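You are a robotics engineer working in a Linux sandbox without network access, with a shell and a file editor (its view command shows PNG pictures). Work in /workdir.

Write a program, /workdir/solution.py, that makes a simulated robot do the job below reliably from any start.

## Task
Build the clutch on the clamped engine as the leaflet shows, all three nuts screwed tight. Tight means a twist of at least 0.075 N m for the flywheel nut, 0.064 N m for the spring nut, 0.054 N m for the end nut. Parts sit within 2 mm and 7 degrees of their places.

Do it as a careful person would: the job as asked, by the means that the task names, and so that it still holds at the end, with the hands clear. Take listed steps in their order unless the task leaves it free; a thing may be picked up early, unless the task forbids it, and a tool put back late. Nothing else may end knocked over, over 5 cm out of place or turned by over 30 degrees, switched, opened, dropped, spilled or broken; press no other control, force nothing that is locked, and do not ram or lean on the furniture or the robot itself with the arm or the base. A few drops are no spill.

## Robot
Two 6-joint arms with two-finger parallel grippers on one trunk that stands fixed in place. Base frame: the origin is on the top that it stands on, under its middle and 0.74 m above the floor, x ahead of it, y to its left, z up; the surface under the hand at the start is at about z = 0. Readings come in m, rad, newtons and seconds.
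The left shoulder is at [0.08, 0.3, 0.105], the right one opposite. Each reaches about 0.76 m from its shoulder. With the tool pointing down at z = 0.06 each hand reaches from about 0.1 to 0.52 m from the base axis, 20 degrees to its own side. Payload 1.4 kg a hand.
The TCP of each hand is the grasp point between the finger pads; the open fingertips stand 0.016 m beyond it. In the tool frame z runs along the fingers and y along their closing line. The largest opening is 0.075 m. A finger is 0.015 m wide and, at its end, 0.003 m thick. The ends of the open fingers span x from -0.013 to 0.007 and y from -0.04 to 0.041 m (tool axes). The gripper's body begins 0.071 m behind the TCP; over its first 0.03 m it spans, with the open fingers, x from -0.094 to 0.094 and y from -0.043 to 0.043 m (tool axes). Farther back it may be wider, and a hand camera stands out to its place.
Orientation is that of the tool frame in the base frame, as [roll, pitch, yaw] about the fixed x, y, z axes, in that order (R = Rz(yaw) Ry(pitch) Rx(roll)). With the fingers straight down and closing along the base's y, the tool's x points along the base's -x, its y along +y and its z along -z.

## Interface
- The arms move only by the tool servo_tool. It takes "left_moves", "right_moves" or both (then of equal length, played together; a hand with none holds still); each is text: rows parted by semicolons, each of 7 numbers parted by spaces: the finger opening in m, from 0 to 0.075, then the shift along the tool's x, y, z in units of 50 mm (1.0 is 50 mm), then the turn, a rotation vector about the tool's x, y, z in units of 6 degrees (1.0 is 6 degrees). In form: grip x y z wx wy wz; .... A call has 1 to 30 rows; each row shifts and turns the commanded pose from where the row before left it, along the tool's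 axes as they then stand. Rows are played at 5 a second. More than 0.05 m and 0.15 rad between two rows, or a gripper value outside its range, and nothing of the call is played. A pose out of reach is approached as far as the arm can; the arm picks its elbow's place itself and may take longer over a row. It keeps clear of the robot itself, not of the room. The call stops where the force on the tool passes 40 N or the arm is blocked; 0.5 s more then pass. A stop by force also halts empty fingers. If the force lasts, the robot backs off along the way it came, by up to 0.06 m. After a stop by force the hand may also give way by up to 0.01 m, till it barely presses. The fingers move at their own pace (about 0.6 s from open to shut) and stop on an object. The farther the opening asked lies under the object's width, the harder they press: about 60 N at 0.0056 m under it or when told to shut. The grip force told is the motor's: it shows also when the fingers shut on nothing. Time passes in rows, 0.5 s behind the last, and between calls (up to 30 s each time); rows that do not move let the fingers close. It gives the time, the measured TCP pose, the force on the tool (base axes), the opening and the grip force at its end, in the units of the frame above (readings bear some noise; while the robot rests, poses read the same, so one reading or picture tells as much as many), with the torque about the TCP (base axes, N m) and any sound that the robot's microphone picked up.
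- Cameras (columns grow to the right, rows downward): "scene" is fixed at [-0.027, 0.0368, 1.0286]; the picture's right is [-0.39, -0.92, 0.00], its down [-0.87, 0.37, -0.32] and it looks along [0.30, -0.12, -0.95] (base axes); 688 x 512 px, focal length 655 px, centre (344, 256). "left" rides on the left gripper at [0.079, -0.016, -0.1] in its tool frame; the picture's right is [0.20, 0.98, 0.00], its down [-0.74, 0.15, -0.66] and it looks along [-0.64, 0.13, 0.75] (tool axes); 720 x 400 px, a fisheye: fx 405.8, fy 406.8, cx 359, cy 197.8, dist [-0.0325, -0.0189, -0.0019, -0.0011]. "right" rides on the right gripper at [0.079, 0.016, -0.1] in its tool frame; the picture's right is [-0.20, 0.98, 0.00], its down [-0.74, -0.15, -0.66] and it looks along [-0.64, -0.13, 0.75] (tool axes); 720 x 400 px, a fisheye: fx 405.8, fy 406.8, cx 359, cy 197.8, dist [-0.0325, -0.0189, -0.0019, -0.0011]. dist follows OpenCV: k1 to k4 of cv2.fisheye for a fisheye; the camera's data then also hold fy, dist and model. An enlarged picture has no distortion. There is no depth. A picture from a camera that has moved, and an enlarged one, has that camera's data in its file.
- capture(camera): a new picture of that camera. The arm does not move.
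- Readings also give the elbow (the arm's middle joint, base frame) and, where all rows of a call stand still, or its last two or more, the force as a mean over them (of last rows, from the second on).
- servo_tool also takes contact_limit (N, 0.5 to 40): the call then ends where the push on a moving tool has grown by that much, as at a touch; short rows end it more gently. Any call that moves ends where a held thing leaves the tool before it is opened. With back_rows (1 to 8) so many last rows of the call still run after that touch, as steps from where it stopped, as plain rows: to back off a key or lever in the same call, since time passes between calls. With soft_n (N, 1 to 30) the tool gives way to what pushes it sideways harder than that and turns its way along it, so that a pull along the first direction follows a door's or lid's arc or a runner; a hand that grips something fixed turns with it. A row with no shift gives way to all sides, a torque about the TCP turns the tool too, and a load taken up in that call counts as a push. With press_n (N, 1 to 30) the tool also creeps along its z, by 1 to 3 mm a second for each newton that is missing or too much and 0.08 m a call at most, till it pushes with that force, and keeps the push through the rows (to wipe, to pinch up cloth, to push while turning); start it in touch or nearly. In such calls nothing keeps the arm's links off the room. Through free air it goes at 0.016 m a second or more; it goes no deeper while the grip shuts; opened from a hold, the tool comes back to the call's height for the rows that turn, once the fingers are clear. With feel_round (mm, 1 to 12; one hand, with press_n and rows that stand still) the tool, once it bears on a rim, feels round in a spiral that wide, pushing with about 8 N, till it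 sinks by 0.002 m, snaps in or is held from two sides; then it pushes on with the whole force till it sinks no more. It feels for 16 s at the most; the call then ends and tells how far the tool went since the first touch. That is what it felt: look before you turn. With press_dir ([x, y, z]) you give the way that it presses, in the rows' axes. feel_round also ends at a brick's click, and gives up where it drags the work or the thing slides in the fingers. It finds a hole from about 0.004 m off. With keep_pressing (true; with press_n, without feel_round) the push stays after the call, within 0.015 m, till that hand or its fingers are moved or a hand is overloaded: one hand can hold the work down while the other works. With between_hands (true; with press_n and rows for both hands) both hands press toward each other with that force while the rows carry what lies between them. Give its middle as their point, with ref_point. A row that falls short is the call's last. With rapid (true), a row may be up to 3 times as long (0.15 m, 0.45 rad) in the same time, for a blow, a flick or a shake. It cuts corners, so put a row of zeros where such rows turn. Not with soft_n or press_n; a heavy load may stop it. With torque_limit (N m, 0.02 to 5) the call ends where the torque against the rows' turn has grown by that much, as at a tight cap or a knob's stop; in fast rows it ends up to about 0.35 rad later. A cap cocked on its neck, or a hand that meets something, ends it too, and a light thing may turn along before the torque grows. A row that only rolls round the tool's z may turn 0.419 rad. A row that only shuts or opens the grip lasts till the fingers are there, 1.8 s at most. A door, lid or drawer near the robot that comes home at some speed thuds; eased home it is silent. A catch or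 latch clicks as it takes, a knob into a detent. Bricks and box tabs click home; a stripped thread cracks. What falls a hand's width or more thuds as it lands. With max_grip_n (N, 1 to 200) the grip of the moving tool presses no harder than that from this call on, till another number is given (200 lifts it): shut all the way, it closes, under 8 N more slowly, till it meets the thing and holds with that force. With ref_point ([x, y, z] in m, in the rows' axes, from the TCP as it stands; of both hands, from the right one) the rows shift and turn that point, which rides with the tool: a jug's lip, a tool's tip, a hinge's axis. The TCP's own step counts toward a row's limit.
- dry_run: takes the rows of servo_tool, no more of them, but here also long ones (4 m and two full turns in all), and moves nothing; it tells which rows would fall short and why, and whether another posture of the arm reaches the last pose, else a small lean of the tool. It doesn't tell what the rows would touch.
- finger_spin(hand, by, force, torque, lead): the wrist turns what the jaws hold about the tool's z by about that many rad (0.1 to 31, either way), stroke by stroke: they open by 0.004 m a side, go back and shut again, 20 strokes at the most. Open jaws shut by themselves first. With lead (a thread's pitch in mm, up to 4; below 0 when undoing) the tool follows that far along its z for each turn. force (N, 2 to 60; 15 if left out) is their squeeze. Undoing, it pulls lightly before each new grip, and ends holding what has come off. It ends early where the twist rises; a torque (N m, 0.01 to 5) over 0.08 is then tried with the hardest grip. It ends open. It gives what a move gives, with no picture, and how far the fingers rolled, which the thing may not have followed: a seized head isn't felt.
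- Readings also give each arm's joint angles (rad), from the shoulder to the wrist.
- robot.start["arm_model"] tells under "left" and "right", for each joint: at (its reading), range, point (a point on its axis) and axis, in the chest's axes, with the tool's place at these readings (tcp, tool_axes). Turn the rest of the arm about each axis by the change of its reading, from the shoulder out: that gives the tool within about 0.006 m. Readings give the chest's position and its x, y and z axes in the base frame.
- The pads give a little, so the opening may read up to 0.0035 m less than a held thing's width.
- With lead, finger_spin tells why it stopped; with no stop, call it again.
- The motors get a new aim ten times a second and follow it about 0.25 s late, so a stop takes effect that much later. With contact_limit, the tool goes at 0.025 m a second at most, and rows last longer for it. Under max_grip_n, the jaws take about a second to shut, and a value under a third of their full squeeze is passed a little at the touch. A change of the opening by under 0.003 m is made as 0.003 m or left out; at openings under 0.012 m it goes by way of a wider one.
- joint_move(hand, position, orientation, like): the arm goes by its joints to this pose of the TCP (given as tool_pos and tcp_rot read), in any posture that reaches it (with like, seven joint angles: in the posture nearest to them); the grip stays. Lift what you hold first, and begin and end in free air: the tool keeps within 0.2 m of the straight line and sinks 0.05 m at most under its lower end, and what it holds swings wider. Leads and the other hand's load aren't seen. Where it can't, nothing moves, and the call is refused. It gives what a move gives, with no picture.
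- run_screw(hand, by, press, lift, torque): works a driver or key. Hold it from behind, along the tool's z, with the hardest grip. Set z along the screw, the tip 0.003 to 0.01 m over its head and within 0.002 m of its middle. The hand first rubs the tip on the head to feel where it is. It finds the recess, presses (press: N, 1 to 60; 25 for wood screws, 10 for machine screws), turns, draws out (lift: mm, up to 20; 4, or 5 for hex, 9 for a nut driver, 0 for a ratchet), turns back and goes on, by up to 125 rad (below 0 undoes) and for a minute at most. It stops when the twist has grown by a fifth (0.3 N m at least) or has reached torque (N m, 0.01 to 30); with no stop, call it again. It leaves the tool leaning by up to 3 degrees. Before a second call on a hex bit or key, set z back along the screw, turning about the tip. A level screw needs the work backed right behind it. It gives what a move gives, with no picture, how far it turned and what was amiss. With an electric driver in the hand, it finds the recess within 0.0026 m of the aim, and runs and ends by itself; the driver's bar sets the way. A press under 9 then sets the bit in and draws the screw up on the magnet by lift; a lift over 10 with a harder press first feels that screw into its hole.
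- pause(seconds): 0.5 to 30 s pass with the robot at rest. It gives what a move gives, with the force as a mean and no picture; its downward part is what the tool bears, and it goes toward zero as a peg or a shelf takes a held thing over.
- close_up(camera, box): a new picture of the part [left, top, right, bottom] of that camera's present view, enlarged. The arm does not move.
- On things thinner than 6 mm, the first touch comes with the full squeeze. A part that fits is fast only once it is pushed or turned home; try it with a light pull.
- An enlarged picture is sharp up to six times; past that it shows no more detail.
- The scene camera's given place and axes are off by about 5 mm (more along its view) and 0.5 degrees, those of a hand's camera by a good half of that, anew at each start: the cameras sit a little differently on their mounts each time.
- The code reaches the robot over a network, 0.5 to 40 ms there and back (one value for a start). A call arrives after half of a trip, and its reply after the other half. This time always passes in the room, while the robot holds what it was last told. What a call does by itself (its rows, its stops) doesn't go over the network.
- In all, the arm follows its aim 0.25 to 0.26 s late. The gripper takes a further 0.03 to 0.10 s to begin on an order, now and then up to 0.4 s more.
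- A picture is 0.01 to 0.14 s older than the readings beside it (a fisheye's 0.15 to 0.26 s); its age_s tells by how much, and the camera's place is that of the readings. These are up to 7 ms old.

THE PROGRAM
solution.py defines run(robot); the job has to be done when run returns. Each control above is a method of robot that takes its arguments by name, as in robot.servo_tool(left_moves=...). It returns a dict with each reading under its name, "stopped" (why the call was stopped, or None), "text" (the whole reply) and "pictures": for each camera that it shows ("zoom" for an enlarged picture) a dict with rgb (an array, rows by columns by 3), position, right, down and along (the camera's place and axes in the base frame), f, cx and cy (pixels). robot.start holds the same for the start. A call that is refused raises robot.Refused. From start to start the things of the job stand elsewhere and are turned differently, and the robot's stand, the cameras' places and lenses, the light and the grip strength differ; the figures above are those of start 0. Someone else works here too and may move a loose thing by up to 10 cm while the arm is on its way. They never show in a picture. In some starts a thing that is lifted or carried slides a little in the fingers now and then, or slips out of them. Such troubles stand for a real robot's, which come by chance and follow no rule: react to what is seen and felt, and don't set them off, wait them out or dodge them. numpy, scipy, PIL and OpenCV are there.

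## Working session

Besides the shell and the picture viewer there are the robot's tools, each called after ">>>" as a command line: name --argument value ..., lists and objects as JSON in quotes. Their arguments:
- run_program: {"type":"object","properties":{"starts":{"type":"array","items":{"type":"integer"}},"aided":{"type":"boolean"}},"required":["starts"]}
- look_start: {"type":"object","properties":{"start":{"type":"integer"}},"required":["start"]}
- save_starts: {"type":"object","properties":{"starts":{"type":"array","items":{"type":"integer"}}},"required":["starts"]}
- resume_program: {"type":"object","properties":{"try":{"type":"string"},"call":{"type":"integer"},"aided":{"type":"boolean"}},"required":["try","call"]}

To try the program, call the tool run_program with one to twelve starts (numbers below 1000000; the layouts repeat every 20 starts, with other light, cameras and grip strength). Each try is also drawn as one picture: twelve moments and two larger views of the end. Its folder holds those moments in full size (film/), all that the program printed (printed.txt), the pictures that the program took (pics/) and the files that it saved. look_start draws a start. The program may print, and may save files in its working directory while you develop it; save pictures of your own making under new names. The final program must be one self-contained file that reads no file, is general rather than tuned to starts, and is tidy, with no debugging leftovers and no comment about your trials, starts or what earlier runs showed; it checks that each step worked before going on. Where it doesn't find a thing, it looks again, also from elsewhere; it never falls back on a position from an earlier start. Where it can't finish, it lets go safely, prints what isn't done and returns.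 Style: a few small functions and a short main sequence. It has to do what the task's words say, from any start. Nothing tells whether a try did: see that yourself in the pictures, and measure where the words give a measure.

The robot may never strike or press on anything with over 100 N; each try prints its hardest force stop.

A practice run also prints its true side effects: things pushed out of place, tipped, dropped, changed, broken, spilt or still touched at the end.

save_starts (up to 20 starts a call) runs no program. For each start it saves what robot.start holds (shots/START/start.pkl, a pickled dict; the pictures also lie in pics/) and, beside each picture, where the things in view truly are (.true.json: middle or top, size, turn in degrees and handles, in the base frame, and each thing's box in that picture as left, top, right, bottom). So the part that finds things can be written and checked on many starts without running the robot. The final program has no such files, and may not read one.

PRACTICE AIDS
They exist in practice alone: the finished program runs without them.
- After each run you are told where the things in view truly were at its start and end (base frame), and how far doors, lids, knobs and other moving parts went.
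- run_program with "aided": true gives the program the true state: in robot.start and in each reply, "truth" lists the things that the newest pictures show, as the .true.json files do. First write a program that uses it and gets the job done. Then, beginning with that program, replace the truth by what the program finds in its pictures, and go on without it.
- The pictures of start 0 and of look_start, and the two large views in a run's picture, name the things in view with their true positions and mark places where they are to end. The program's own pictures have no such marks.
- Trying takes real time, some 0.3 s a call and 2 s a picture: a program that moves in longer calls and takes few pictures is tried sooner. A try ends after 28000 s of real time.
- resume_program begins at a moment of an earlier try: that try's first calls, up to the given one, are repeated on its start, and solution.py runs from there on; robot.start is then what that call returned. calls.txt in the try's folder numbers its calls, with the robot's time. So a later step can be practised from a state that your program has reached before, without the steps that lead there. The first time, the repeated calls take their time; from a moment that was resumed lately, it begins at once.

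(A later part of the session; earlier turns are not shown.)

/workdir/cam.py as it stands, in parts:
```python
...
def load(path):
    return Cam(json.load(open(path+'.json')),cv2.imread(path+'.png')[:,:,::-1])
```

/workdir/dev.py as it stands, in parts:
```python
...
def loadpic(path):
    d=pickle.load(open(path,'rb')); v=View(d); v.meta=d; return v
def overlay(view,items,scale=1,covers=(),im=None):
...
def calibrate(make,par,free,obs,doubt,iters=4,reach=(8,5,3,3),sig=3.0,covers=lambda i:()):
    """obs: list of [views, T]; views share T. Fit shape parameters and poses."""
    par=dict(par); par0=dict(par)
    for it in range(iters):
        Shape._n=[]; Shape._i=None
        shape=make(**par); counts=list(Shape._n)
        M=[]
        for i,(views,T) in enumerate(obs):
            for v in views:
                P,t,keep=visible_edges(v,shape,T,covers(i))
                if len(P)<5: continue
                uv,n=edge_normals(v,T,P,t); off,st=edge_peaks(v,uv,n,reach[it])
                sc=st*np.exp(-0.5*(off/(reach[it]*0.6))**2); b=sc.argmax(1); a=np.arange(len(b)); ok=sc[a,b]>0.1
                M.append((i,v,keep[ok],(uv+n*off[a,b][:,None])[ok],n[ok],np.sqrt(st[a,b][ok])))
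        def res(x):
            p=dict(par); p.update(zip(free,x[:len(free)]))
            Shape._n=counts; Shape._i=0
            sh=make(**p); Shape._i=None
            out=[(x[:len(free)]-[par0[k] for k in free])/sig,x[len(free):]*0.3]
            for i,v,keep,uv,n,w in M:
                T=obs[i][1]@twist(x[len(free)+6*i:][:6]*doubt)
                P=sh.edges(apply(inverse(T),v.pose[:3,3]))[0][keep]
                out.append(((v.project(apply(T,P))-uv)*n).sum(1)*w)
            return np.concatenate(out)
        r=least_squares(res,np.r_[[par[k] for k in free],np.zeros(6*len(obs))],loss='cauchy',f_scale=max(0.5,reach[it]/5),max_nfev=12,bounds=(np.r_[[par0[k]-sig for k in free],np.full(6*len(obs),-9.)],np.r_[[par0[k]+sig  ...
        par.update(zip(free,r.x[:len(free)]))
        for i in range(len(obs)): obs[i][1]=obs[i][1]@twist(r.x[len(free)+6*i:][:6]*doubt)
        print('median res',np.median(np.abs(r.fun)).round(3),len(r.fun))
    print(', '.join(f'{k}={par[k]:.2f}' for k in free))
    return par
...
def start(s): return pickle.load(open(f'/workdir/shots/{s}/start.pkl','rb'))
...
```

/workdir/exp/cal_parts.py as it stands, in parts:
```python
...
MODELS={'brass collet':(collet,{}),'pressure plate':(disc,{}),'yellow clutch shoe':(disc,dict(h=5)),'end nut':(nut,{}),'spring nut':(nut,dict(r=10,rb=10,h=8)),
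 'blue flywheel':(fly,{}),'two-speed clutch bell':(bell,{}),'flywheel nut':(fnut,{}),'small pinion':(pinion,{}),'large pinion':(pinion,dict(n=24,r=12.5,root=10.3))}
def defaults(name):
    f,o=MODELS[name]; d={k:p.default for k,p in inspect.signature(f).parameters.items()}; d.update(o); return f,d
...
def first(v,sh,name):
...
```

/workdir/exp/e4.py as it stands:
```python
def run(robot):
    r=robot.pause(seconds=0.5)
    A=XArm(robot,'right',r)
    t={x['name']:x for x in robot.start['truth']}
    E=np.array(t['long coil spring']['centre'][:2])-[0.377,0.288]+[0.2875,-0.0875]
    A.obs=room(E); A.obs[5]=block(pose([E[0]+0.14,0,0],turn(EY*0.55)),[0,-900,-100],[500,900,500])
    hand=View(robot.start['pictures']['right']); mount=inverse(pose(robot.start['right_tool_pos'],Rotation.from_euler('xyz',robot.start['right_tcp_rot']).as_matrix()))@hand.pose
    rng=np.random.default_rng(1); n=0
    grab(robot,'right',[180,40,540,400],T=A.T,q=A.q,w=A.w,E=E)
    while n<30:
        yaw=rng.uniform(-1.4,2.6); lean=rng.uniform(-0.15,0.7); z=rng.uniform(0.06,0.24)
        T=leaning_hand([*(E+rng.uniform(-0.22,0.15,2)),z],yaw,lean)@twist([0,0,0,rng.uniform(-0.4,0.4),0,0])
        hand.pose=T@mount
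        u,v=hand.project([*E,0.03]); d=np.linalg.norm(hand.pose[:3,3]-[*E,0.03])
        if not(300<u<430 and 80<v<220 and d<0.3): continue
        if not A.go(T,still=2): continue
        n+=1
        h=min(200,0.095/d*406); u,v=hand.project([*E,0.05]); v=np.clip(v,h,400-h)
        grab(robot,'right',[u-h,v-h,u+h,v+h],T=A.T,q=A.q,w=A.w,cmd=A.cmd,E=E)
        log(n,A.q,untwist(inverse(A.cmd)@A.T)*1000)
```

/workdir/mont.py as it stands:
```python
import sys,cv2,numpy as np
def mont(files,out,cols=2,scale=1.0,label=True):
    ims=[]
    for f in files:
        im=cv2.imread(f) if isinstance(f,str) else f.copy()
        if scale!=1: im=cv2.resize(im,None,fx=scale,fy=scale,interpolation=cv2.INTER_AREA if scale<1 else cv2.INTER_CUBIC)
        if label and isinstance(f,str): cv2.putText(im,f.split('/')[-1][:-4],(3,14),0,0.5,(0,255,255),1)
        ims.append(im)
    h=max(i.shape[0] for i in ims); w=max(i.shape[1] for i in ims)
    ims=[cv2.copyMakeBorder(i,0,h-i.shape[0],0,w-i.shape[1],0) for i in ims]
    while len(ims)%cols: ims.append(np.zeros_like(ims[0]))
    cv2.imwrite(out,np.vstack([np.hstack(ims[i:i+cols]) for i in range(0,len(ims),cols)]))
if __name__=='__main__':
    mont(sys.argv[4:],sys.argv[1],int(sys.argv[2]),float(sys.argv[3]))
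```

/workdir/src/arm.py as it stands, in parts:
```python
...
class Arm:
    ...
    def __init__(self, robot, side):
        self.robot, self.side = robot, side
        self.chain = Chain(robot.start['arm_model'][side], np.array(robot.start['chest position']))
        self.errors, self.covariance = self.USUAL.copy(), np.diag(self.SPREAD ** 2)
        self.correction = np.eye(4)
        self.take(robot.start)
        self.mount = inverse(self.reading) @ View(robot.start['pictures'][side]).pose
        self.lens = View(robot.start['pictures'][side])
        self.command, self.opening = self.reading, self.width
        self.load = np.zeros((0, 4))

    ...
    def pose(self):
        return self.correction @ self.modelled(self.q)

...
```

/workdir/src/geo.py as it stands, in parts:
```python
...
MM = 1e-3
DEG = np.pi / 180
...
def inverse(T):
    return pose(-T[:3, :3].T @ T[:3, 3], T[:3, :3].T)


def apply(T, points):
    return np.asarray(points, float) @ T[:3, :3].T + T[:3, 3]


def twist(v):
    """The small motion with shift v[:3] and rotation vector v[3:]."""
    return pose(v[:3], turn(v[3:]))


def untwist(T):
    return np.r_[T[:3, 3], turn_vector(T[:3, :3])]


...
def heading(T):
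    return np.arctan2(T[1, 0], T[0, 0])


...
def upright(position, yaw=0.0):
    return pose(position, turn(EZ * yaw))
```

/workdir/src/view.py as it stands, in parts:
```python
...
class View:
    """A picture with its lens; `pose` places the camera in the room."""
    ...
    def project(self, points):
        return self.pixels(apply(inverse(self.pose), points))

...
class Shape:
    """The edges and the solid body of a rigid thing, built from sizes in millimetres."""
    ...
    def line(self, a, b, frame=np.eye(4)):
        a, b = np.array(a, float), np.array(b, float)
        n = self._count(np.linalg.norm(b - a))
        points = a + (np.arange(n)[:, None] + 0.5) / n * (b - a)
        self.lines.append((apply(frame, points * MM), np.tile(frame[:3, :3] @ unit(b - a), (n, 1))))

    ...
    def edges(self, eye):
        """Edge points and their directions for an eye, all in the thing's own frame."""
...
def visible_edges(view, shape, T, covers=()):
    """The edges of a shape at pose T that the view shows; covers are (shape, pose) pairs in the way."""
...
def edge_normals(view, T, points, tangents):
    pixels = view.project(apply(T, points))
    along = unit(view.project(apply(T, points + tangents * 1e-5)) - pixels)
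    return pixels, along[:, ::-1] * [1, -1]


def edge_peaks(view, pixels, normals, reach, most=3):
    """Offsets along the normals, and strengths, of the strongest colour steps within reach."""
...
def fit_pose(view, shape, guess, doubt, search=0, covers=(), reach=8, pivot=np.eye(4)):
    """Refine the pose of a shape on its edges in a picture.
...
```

```bash
cd /workdir && cat > exp/cal_parts3.py <<'EOF'
exec(open('exp/cal_parts2.py').read().split("# small pinion")[0])
MODELS['small pinion']=(pinion,dict(n=18,r=10.3,root=8.4,h=7,hr=7.1,w0=0.4,w1=0.13,ph=0.32))
for name in MODELS:
    f,par=defaults(name); vs=[v for v in pics if v.meta['name']==name]
    sh=f(**par); obs=[]
    for v in vs:
        t=v.meta['truth']
        if name=='flywheel nut': U,q=first(v,sh,name)
        else:
            c=np.array(t['centre'])+[0.002,-0.0065,0]; c[2]=t['foot_top_z'][0]
            U,q=max((fit_pose(v,sh,upright(c,(t['yaw']+y)*DEG),np.r_[[2*MM]*2,1*MM,0.005,0.005,0.05],search=80,reach=10) for y in ((0,) if 'bell' not in name else (0,15,30,45))),key=lambda x:x[1])
        obs.append([[v],U])
    free=[k for k in par if k not in('n',)]
    import io,contextlib
    with contextlib.redirect_stdout(io.StringIO()):
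        par=calibrate(f,par,free,obs,np.r_[[1*MM]*3,0.003,0.003,0.05] if name!='flywheel nut' else np.r_[[1*MM]*3,.1,.1,.1],iters=4,reach=(10,6,4,3),sig=1.0)
    sc=[(v.pose[2,3]-v.meta['truth']['foot_top_z'][0])/(v.pose[2,3]-U[2,3]) for (v,),U in obs] if name!='flywheel nut' else [1]
    s=np.median(sc); print(name,np.round(sc,3),[ (round(np.degrees(heading(U)),1),v.meta['truth']['yaw']) for (v,),U in obs][:2])
    print('   ',', '.join(f'{k}={par[k]*(1 if k in ("w0","w1") or (k=="ph" and "pinion" in name) else s):.2f}' for k in free))
EOF
./py exp/cal_parts3.py
```

```text
brass collet [1.01 1.02 1.02 1.01 1.01 1.02] [(np.float64(-65.2), -65.0), (np.float64(-65.1), -65.0)]
    r=7.00, hf=2.03, r0=5.51, r1=4.91, h=8.24, b=3.67
pressure plate [1.   1.01 1.01] [(np.float64(9.5), 10.0), (np.float64(9.7), 10.0)]
    r=13.58, h=2.60, b=7.30, px=10.47, pr=1.84
yellow clutch shoe [1.01 1.01 1.01 1.01] [(np.float64(61.4), 62.0), (np.float64(27.2), 27.0)]
    r=13.72, h=4.58, b=7.33, px=10.51, pr=1.77
end nut [0.95 0.96 0.98 0.97] [(np.float64(-100.8), -90.0), (np.float64(-123.9), -90.0)]
    r=7.15, h=9.76, b=3.34, rb=7.41
spring nut [0.96 0.96 0.97 0.95 0.97 0.97] [(np.float64(-39.4), -63.0), (np.float64(-37.9), -63.0)]
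    r=9.56, h=7.83, b=3.35, rb=9.72
blue flywheel [0.98 0.98] [(np.float64(-22.3), -20.0), (np.float64(-21.0), -20.0)]
    r=17.34, h=8.09, b=3.79, px=11.13, pr=1.00, ph=15.32
two-speed clutch bell [0.99 1.   1.   0.99 0.99] [(np.float64(-84.7), -85.0), (np.float64(-24.5), -85.0)]
    r0=15.98, z0=8.93, r1=12.57, z1=12.05, z2=26.55, r2=11.19, z3=28.04, hr=6.80, h=41.99, b=2.72
flywheel nut [1] [(np.float64(-147.6), -165.0), (np.float64(16.4), -165.0)]
    hr=6.93, hh=6.51, r=5.97, h=17.02, b=2.78, z1=17.18
small pinion [1.01 1.01 1.01 1.   0.98 1.01] [(np.float64(160.1), 160.0), (np.float64(160.2), 160.0)]
    r=10.38, root=8.46, h=7.06, hr=7.16, w0=0.38, w1=0.13, ph=0.33
large pinion [1.02 1.02 1.02 1.02 1.03 1.03] [(np.float64(161.6), 162.0), (np.float64(161.7), 162.0)]
    r=12.67, root=10.60, h=7.17, hr=7.20, w0=0.44, w1=0.13, ph=0.33
```

```bash
cd /workdir && ./py -c "
from dev import *
ims=[]
for i in range(1,12):
    d=pickle.load(open(f'runs/007_start9/pic{i:03d}.pkl','rb')); print(i,d['rgb'].shape,round(d['f']),round(d['cx']),round(d['cy']),d['w'],[k for k in d][:20] if i==1 else '')
    im=(255*(d['rgb'][:,:,::-1]/255.)**0.6).astype(np.uint8); ims.append(cv2.resize(im,(400,int(400*im.shape[0]/im.shape[1])),interpolation=cv2.INTER_AREA))
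mont(ims,'v/a.png',4)
"
```

```text
1 (720, 720, 3) 670 358 308 0.0751 ['position', 'right', 'down', 'along', 'f', 'cx', 'cy', 'age_s', 'rgb', 'cam', 'box', 'p', 'R', 'q', 'w']
2 (720, 720, 3) 1533 356 514 0.0751 
3 (512, 688, 3) 4138 -162 -179 0.0751 
4 (512, 688, 3) 1483 158 241 0.0751 
5 (720, 720, 3) 670 358 308 0.04 
6 (720, 720, 3) 1533 356 514 0.04 
7 (720, 720, 3) 670 358 308 0.02 
8 (720, 720, 3) 1533 356 514 0.02 
9 (512, 688, 3) 4138 -162 -179 0.02 
10 (720, 720, 3) 670 358 308 0.0 
11 (720, 720, 3) 1533 356 514 0.0 
```

View /workdir/v/a.png

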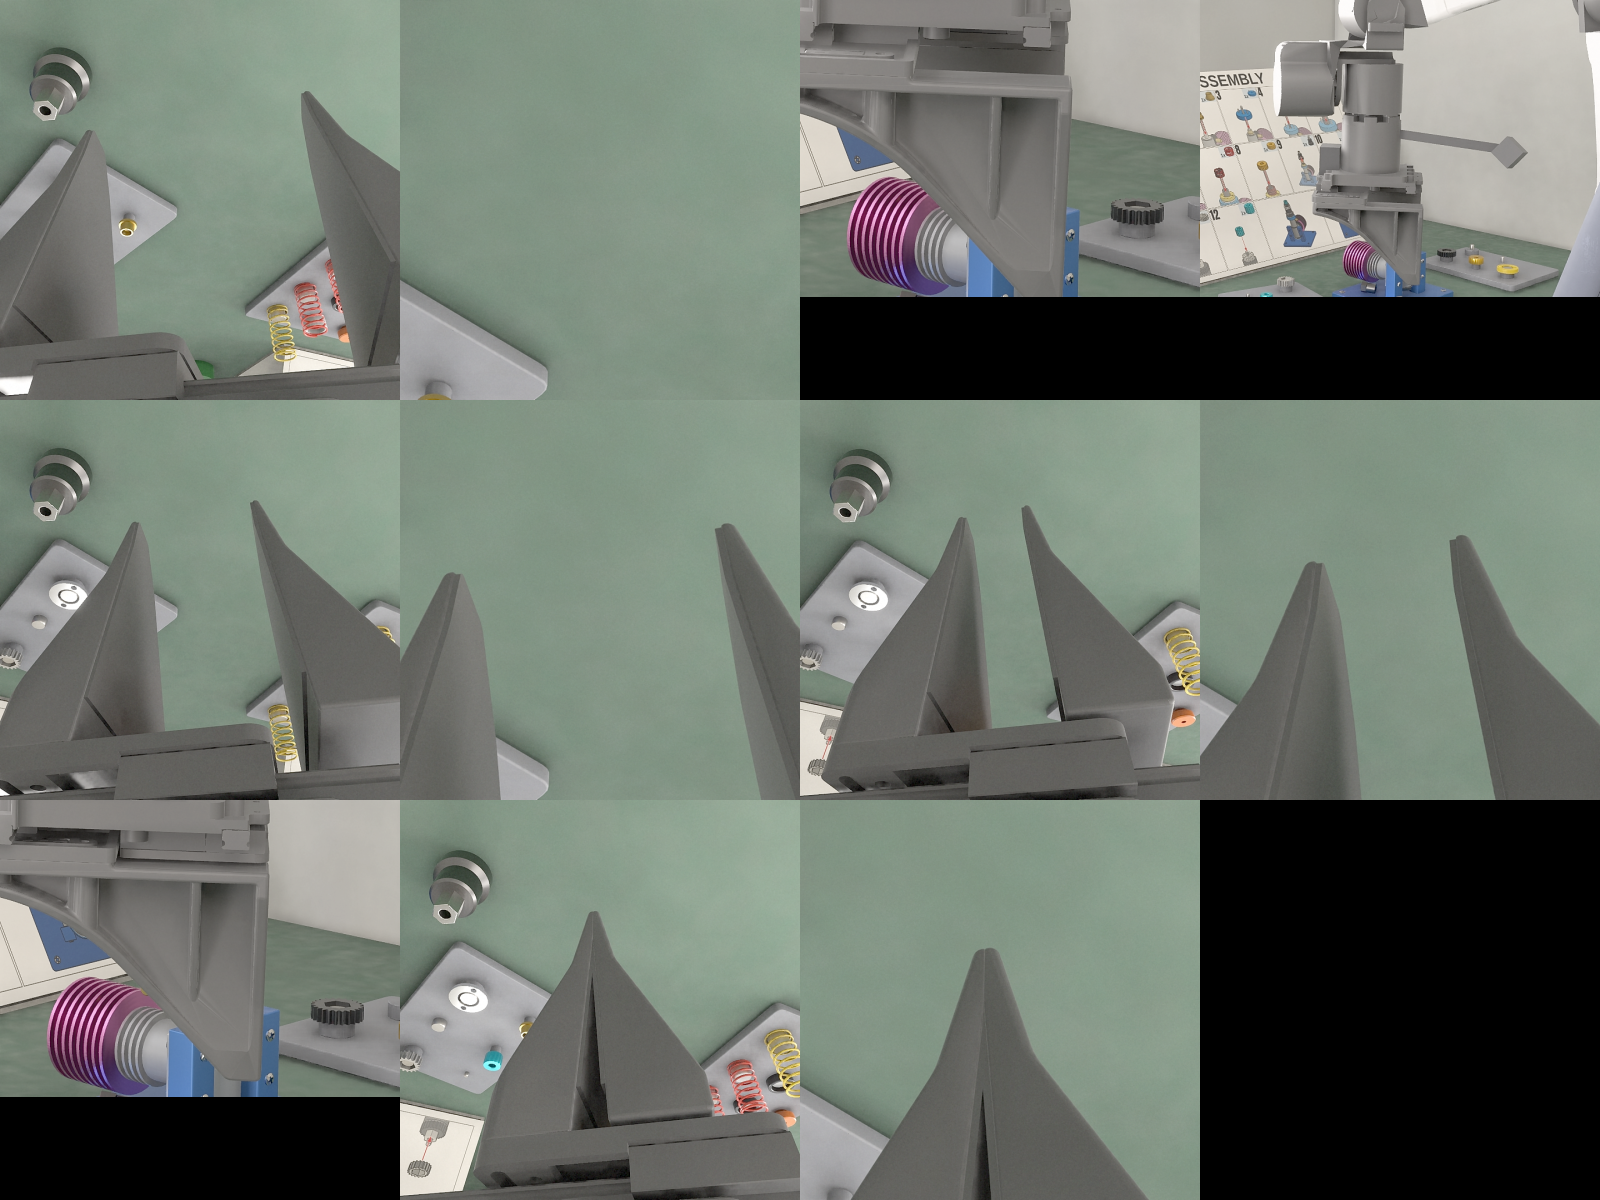

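```bash
cd /workdir && cat > exp/cal_fing.py <<'EOF'
from dev import *
def fingers(w,xi0=6.5,xi1=6.8,xi2=7,gi0=0,gi1=0,gi2=1.5,xo0=6.5,xo1=6.8,xo2=7,t0=3,t1=7,t2=20,xt=5,zt=16,zk=-13):
    s=Shape(0.6); h=w/MM/2
    for sd in(-1,1):
        P=lambda x,y,z:[x,sd*(h+y),z]
        s.line(P(xo0,t0,13),P(xo1,t1,zk+2)); s.spacing=1.5; s.line(P(xo1,t1+1.3,zk-2),P(xo2,t2,-48)); s.spacing=0.6
        s.line(P(xi0,gi0,13),P(xi1,gi1,zk)); s.spacing=1.5; s.line(P(xi1,gi1,zk),P(xi2,gi2,-48)); s.spacing=0.15
        s.line(P(xt,0.3,zt),P(xt,2.0,zt)); s.spacing=0.6
    return s
if __name__=='__main__':
    ims=[]
    for i in (1,5,6,8):
        v=loadpic(f'runs/007_start9/pic{i:03d}.pkl'); m=v.meta
        H=pose(m['p'],m['R']); v.pose=inverse(H)@v.pose
        v.rgb=(255*(v.rgb/255.)**0.6).astype(np.uint8)
        sh=fingers(m['w']); U,q=fit_pose(v,sh,np.eye(4),np.r_[[3*MM]*3,[0.3*DEG]*3],search=50,reach=14,pivot=v.pose)
        print(q,untwist(U)*1000)
        ims.append(overlay(v,[(sh,U)]))
    mont(ims,'v/a.png',2)
EOF
./py exp/cal_fing.py
```

```text
0.6797699928283691 [ 3.75  0.13 -1.2  -4.19 -5.81 -4.64]
0.5993354916572571 [ 3.51  0.21 -0.98  0.52 -5.5   0.27]
0.6327753663063049 [ 3.53  0.31 -1.24  5.86 -0.71  2.96]
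0.6140227317810059 [ 3.84  0.32 -1.2   3.56 -3.04 -9.84]
```

View /workdir/v/a.png

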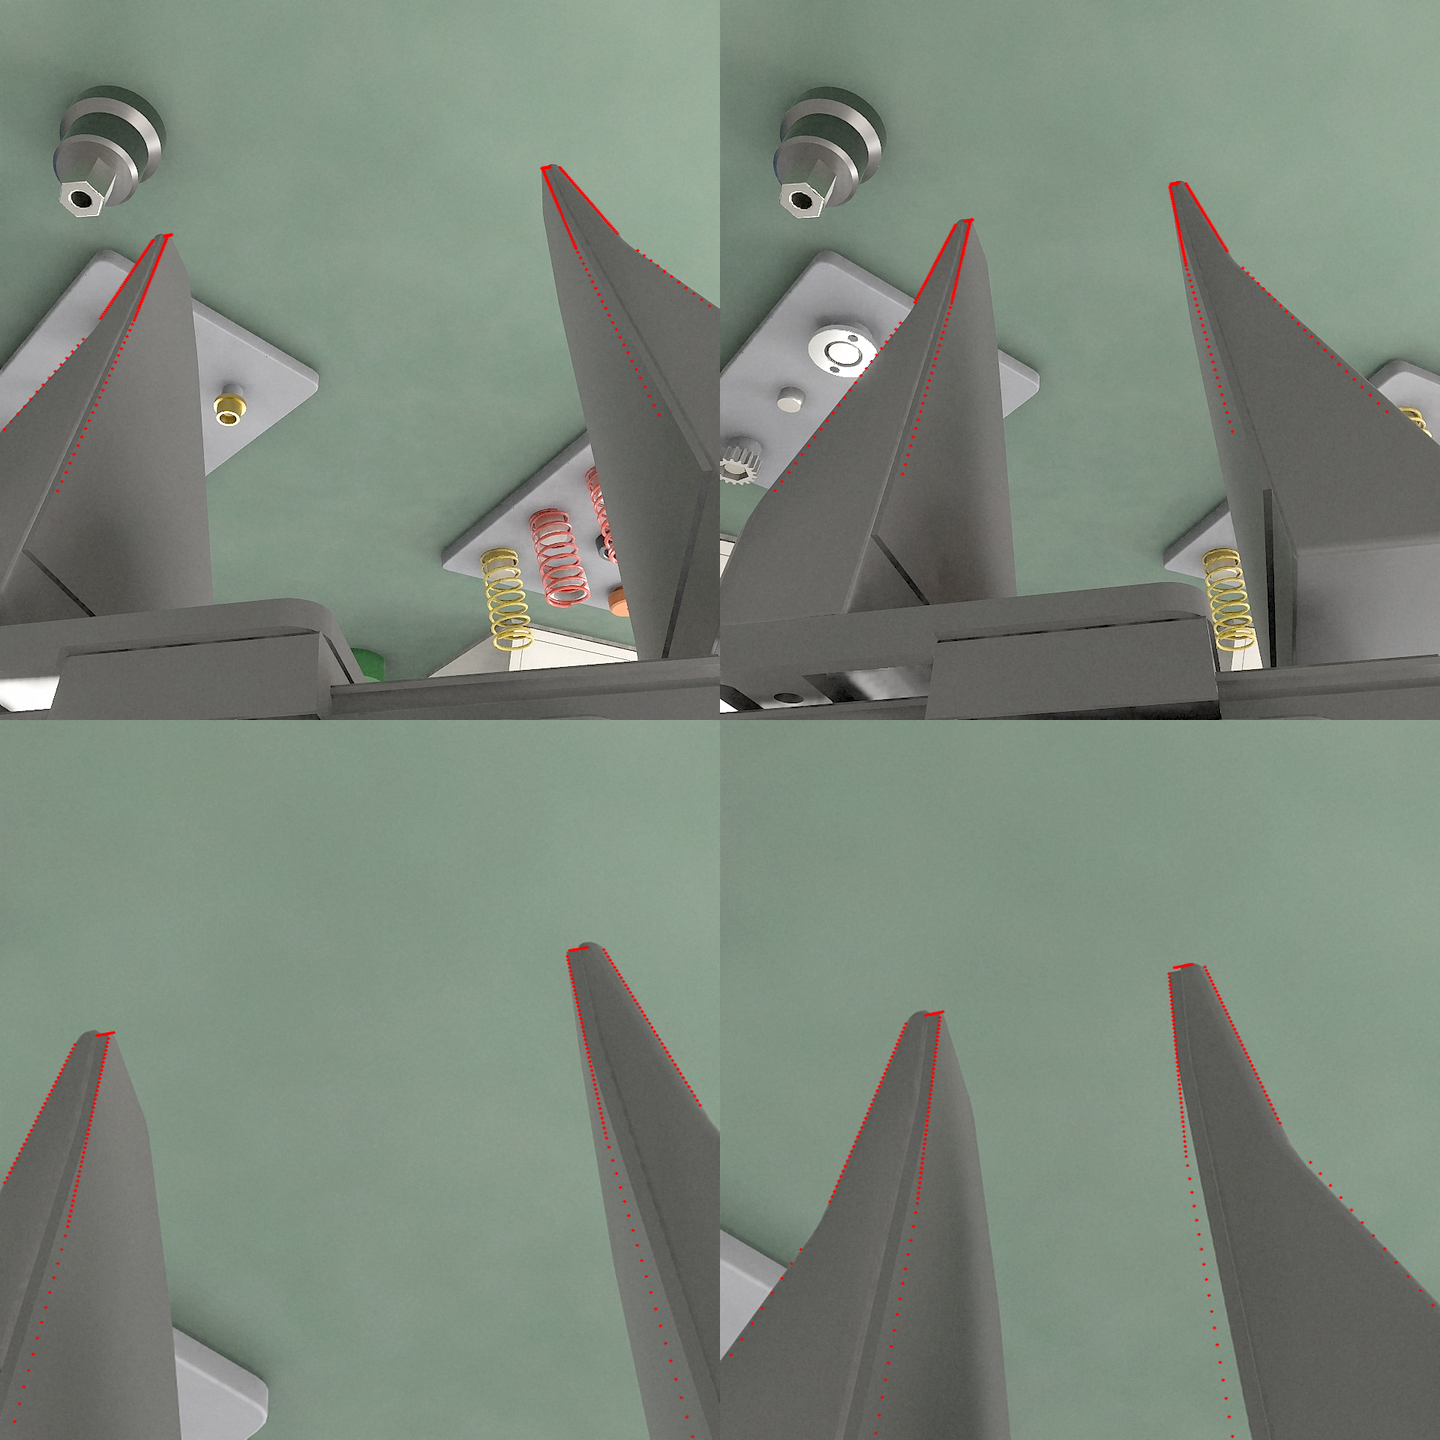

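```bash
cd /workdir && cat > exp/cal_fing.py <<'EOF'
from dev import *
def fingers(w,xo0=6.5,xo1=6.8,xo2=7,t0=3,t1=7,t1b=8.3,t2=20,xt=5,zt=16,yb0=0,yb1=0,yb2=0,yb3=0,xb0=-6,xb1=-12,xb2=-38,zb0=16):
    s=Shape(0.6); h=w/MM/2
    for sd in(-1,1):
        P=lambda x,y,z:[x,sd*(h+y),z]
        s.spacing=0.6; s.line(P(xo0,t0,13),P(xo1,t1,-11)); s.spacing=1.2; s.line(P(xo1,t1b,-15),P(xo2,t2,-45))
        s.spacing=0.6; s.line(P(3,yb0,zb0),P(xb0+1,yb1,zb0)); s.spacing=1.2; s.line(P(xb1,yb2,10),P(xb2,yb3,-16))
        s.spacing=0.15; s.line(P(xt,1.0,zt),P(xt,2.4,zt))
    return s
def intool(v,H): v.pose=inverse(H)@v.pose; return v
if __name__=='__main__':
    import inspect
    par={k:p.default for k,p in inspect.signature(fingers).parameters.items() if k!='w'}
    obs=[]
    for s in range(20):
        st=start(s); v=View(st['pictures']['right']); H=pose(st['right_tool_pos'],Rotation.from_euler('xyz',st['right_tcp_rot']).as_matrix())
        v=intool(v,H); v.w=st['right_grip_width']
        U,q=fit_pose(v,fingers(v.w),np.eye(4),np.r_[[3*MM]*3,[0.3*DEG]*3],search=20,reach=5,pivot=v.pose); obs.append([[v],U])
    vs=[]
    for i in (1,5,6):
        v=loadpic(f'runs/007_start9/pic{i:03d}.pkl'); m=v.meta; v=intool(v,pose(m['p'],m['R'])); v.w=m['w']; vs.append(v)
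    obs.append([vs,fit_pose(vs[0],fingers(vs[0].w),np.eye(4),np.r_[[3*MM]*3,[0.3*DEG]*3],search=40,reach=8,pivot=v.pose)[0]])
    free=list(par); par0=dict(par); doubt=np.r_[[2*MM]*3,[0.3*DEG]*3]
    X=np.array([untwist(inverse(o[0][0].pose)@o[1]@o[0][0].pose)/doubt for o in obs])
    from scipy.sparse import lil_matrix
    for reach in (6,4,3,3):
        M=[]; Shape._n=[]; Shape._i=None; fingers(0.075,**par); counts=list(Shape._n)
        def mk(w,p):
            Shape._n=counts; Shape._i=0; sh=fingers(w,**p); Shape._i=None; Shape._n=[]; return sh
        TT=lambda v,x: v.pose@twist(x*doubt)@inverse(v.pose)
        for i,(views,_) in enumerate(obs):
            for v in views:
                T=TT(v,X[i]); P,t,keep=visible_edges(v,mk(v.w,par),T); uv,n=edge_normals(v,T,P,t); r=reach*(2 if v.focal[0]>600 else 1); off,st=edge_peaks(v,uv,n,r)
                sc=st*np.exp(-0.5*(off/(r*0.6))**2); b=sc.argmax(1); a=np.arange(len(b)); ok=sc[a,b]>0.1
                M.append((i,v,keep[ok],(uv+n*off[a,b][:,None])[ok],n[ok],np.sqrt(st[a,b][ok])))
        sig=np.array([0.3 if k in('zt','zb0','xo1','xo2') else 2 for k in free])
        def res(x):
            p=dict(zip(free,x[:len(free)])); out=[(x[:len(free)]-[par0[k] for k in free])/sig,x[len(free):]]; cache={}
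            for i,v,keep,uv,n,w in M:
                k=round(v.w,4)
                if k not in cache: cache[k]=mk(k,p).edges(np.zeros(3))[0]
                out.append(((v.project(apply(TT(v,x[len(free)+6*i:][:6]),cache[k][keep]))-uv)*n).sum(1)*w*0.7)
            return np.concatenate(out)
        r=least_squares(res,np.r_[[par[k] for k in free],X.ravel()],loss='soft_l1',f_scale=0.7,max_nfev=6)
        par=dict(zip(free,r.x[:len(free)])); X=r.x[len(free):].reshape(-1,6); print(np.median(np.abs(r.fun)))
    print(', '.join(f'{k}={par[k]:.2f}' for k in free)); Y=X*doubt/np.r_[[MM]*3,[DEG]*3]; print(Y.mean(0),Y.std(0)); print(Y[[0,1,2,9,20]])
    mont([overlay(v,[(fingers(v.w,**par),TT(v,X[-1]))])[100:600] for v in (vs[0],vs[2])],'v/a.png',2)
EOF
./py exp/cal_fing.py
```

```text
0.25192105127714576
0.19494325587607697
0.1743781224839473
0.16358720386194237
xo0=6.52, xo1=6.66, xo2=6.93, t0=2.78, t1=6.98, t1b=8.31, t2=20.54, xt=5.47, zt=16.08, yb0=0.29, yb1=0.40, yb2=-0.21, yb3=1.07, xb0=-6.04, xb1=-9.93, xb2=-33.33, zb0=16.28
[-0.21  0.52  0.52 -0.04  0.01 -0.12] [2.13 1.6  3.63 0.23 0.13 0.24]
[[ 0.12 -0.31 -3.71 -0.47  0.13 -0.17]
 [-1.29  0.01 -2.61  0.17 -0.01 -0.04]
 [-0.35  1.98  3.01 -0.09 -0.04 -0.21]
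 [ 0.59 -2.18  3.75  0.3   0.03 -0.2 ]
 [ 0.4  -1.49 -3.96  0.08 -0.37  0.02]]
```

View /workdir/v/a.png

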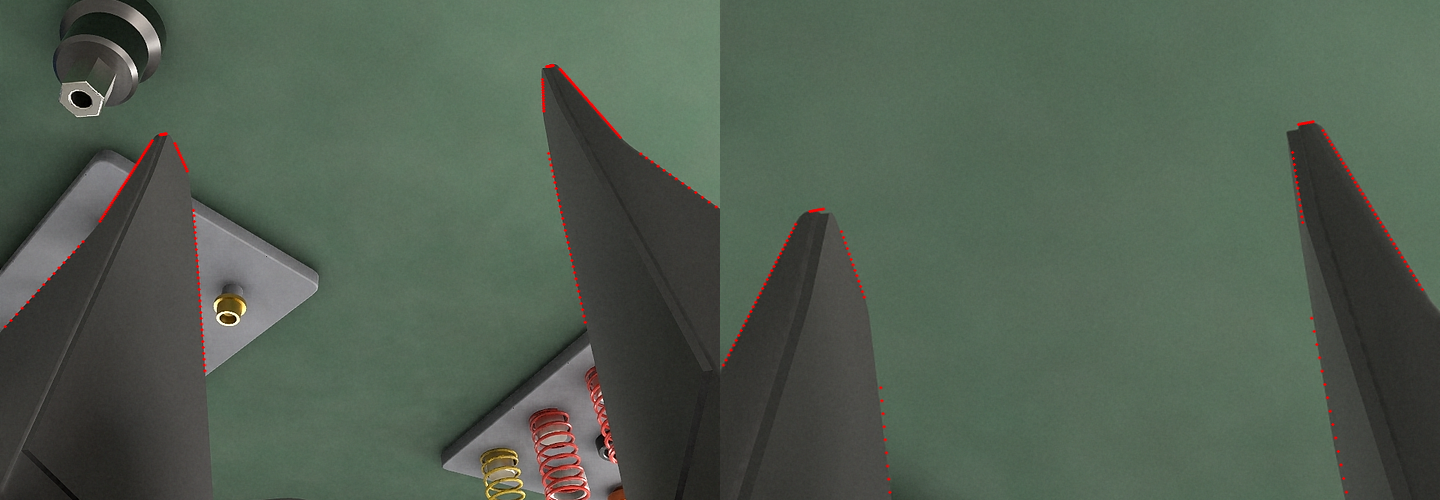

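```bash
cd /workdir && ls runs/007_start9 runs/007_start9/pics | head -50; cat > /tmp/t.py <<'EOF'
from dev import *
exec(open('exp/cal_fing.py').read().split("if __name__")[0])
par=dict(xo0=6.52, xo1=6.66, xo2=6.93, t0=2.78, t1=6.98, t1b=8.31, t2=20.54, xt=5.47, zt=16.08, yb0=0.29, yb1=0.40, yb2=-0.21, yb3=1.07, xb0=-6.04, xb1=-9.93, xb2=-33.33, zb0=16.28)
ims=[]
for s in (9,0,1,2):
    st=start(s); v=View(st['pictures']['right']); H=pose(st['right_tool_pos'],Rotation.from_euler('xyz',st['right_tcp_rot']).as_matrix()); v=intool(v,H); sh=fingers(st['right_grip_width'],**par)
    U=np.eye(4)
    for k in range(3):
        U,q=fit_pose(v,sh,U,np.r_[[3*MM]*3,[0.3*DEG]*3],search=20*(k==0),reach=6,pivot=inverse(U)@v.pose); print(s,q,untwist(inverse(v.pose)@U@v.pose)*1000, v.pose[:3,3]*1000,v.focal)
    ims.append(overlay(v,[(sh,U)]))
mont(ims,'v/a.png',2)
v=loadpic('runs/007_start9/pic001.pkl'); print(apply(inverse(pose(v.meta['p'],v.meta['R'])),v.pose[:3,3])*1000)
EOF
./py /tmp/t.py
```

```text
runs/007_start9:
calls.txt
film
film.png
log.txt
pic001.pkl
pic002.pkl
pic003.pkl
pic004.pkl
pic005.pkl
pic006.pkl
pic007.pkl
pic008.pkl
pic009.pkl
pic010.pkl
pic011.pkl
pic012.pkl
pic013.pkl
pic014.pkl
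pic015.pkl
pic016.pkl
pic017.pkl
pics
printed.txt
solution.py

runs/007_start9/pics:
000_left.json
000_left.png
000_right.json
000_right.png
000_scene.json
000_scene.png
008_zoom.json
008_zoom.png
009_zoom.json
009_zoom.png
010_zoom.json
010_zoom.png
011_zoom.json
011_zoom.png
015_zoom.json
015_zoom.png
016_zoom.json
016_zoom.png
019_zoom.json
019_zoom.png
020_zoom.json
020_zoom.png
021_zoom.json
9 0.8842376470565796 [-1.44 -1.3  -3.67  0.81  0.26 -1.09] [  78.65   15.72 -100.38] [405.8 406.8]
9 0.8854002952575684 [-1.54 -1.28 -3.7   0.88  0.93 -1.37] [  78.65   15.72 -100.38] [405.8 406.8]
9 0.8854759931564331 [-1.61 -1.28 -3.71  0.84  1.37 -1.47] [  78.65   15.72 -100.38] [405.8 406.8]
0 0.9118577241897583 [ 0.29 -0.07 -3.61 -5.57  0.92 -2.4 ] [  78.64   16.42 -100.23] [405.8 406.8]
0 0.8996461033821106 [ 0.03 -0.22 -3.68 -7.25  2.64 -2.96] [  78.64   16.42 -100.23] [405.8 406.8]
0 0.892853319644928 [-0.2  -0.3  -3.72 -8.06  4.28 -3.36] [  78.64   16.42 -100.23] [405.8 406.8]
1 0.8181615471839905 [-1.21 -0.04 -2.39  3.49 -0.54  0.36] [  78.56   16.04 -100.31] [405.8 406.8]
1 0.8177550435066223 [-1.19  0.06 -2.41  4.3  -0.69  0.29] [  78.56   16.04 -100.31] [405.8 406.8]
1 0.8179832696914673 [-1.18  0.09 -2.41  4.54 -0.77  0.27] [  78.56   16.04 -100.31] [405.8 406.8]
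2 0.8298012614250183 [-0.25  2.12  2.89 -0.73 -1.57 -3.54] [  78.7    16.39 -100.51] [405.8 406.8]
2 0.8304192423820496 [-0.21  2.14  2.9  -0.58 -1.89 -3.78] [  78.7    16.39 -100.51] [405.8 406.8]
2 0.8260680437088013 [-0.19  2.15  2.9  -0.49 -2.1  -3.77] [  78.7    16.39 -100.51] [405.8 406.8]
[  79.02   16.33 -100.3 ]
```

```bash
cd /workdir && sed -i 's/^def fingers(w,.*/def fingers(w,xo0=6.52, xo1=6.66, xo2=6.93, t0=2.78, t1=6.98, t1b=8.31, t2=20.54, xt=5.47, zt=16.08, yb0=0.29, yb1=0.40, yb2=-0.21, yb3=1.07, xb0=-6.04, xb1=-9.93, xb2=-33.33, zb0=16.0):/' exp/cal_fing.py && ./py exp/cal_fing.py; tail -n 12 runs/009_start7/calls.txt | cut -c1-300; cat runs/009_start7/log.txt | head
```

```text
0.1790040098741148
0.16903219529155716
0.1662495111866883
0.16664213891919671
xo0=6.50, xo1=6.61, xo2=6.92, t0=2.70, t1=6.92, t1b=8.18, t2=20.38, xt=5.14, zt=16.15, yb0=0.28, yb1=0.47, yb2=-0.15, yb3=1.01, xb0=-6.03, xb1=-9.64, xb2=-32.88, zb0=15.96
[-0.38  0.35  0.38 -0.03  0.03 -0.13] [2.03 1.54 3.67 0.22 0.14 0.24]
[[ 0.06 -0.56 -3.37 -0.45  0.15 -0.17]
 [-1.31 -0.2  -2.34  0.2  -0.01 -0.06]
 [-0.34  1.75  3.29 -0.07 -0.05 -0.21]
 [-1.56 -1.58 -3.48  0.02  0.05 -0.1 ]
 [ 0.38 -1.63 -3.67  0.15 -0.36  0.02]]
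45 155.4 s servo_tool
46 156.9 s servo_tool
47 156.9 s close_up
48 156.9 s close_up
49 163.6 s servo_tool
50 164.3 s servo_tool
51 164.3 s close_up
52 168.7 s servo_tool
53 168.7 s close_up
54 175.4 s servo_tool
55 176.5 s servo_tool
56 176.5 s close_up
engine 0.9068838357925415 [-2.34 -5.35  5.97  1.   -1.68  2.57] [16.72 12.1   7.41  1.61  3.31  2.72]
engine 0.8587825298309326 [-3.91  5.07  1.1   0.06  0.11 -0.32] [2.15 2.13 1.51 0.51 0.52 0.37]
engine 0.8729758858680725 [-1.32 -0.33  0.61  0.06 -0.15 -0.16] [1.69 1.63 1.23 0.46 0.45 0.33]
engine 0.8673714399337769 [-1.85  0.77  0.36 -0.2   0.01  0.02] [1.34 1.1  1.49 0.4  0.35 0.35]
1 brass collet
2 brass collet
3 brass collet
skip pressure plate there is no free way to a pose
skip pressure plate there is no free way to a pose
skip pressure plate there is no free way to a pose
```

```bash
cd /workdir && ls runs | tail -3 && ./py -c "
from dev import *
st=start(0); m=st['arm_model']['right']
for k in m: print(k,m[k])
print([k for k in st])
"
```

```text
008_start8
009_start12
009_start7
at [0.00681, 0.45134, 0.0, 1.28596, 1.4275, 1.56608, 0.00716]
range [[-2.58309, 3.01942], [-1.53589, 2.05949], [0.0, 0.0], [0.03491, 3.05433], [-1.53589, 1.53589], [0.03491, 3.10669], [-2.05949, 2.05949]]
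point [[0.06, -0.3, -0.0409], [0.08, -0.2998, 0.0], [0.08, -0.2998, 0.0], [0.1951, -0.2991, 0.2376], [0.4467, -0.2974, 0.2561], [0.4845, -0.2971, 0.1813], [0.4442, -0.2972, 0.1469]]
axis [[0.0, 0.0, 1.0], [-0.0067, 1.0, 0.0], [0.0, 0.0, 0.0], [-0.0067, 1.0, 0.0], [-0.0067, 1.0, 0.0], [-0.9997, -0.0067, 0.0232], [-0.0232, 0.0045, -0.9997]]
slides [False, False, False, False, False, False, False]
tcp [0.3971, -0.2966, 0.0169]
tool_axes [[-0.9997, 0.0004, 0.0232], [0.0005, 1.0, 0.0045], [-0.0232, 0.0045, -0.9997]]
['stopped', 'text', 't', 'left_tool_pos', 'left_tcp_rot', 'left_wrist_force', 'left_torque', 'left_grip_width', 'left_finger_force', 'left_joint angles', 'left_elbow', 'right_tool_pos', 'right_tcp_rot', 'right_wrist_force', 'right_torque', 'right_grip_width', 'right_finger_force', 'right_joint angles', 'right_elbow', 'chest position', 'chest axes', 'pictures', 'arm_model']
```

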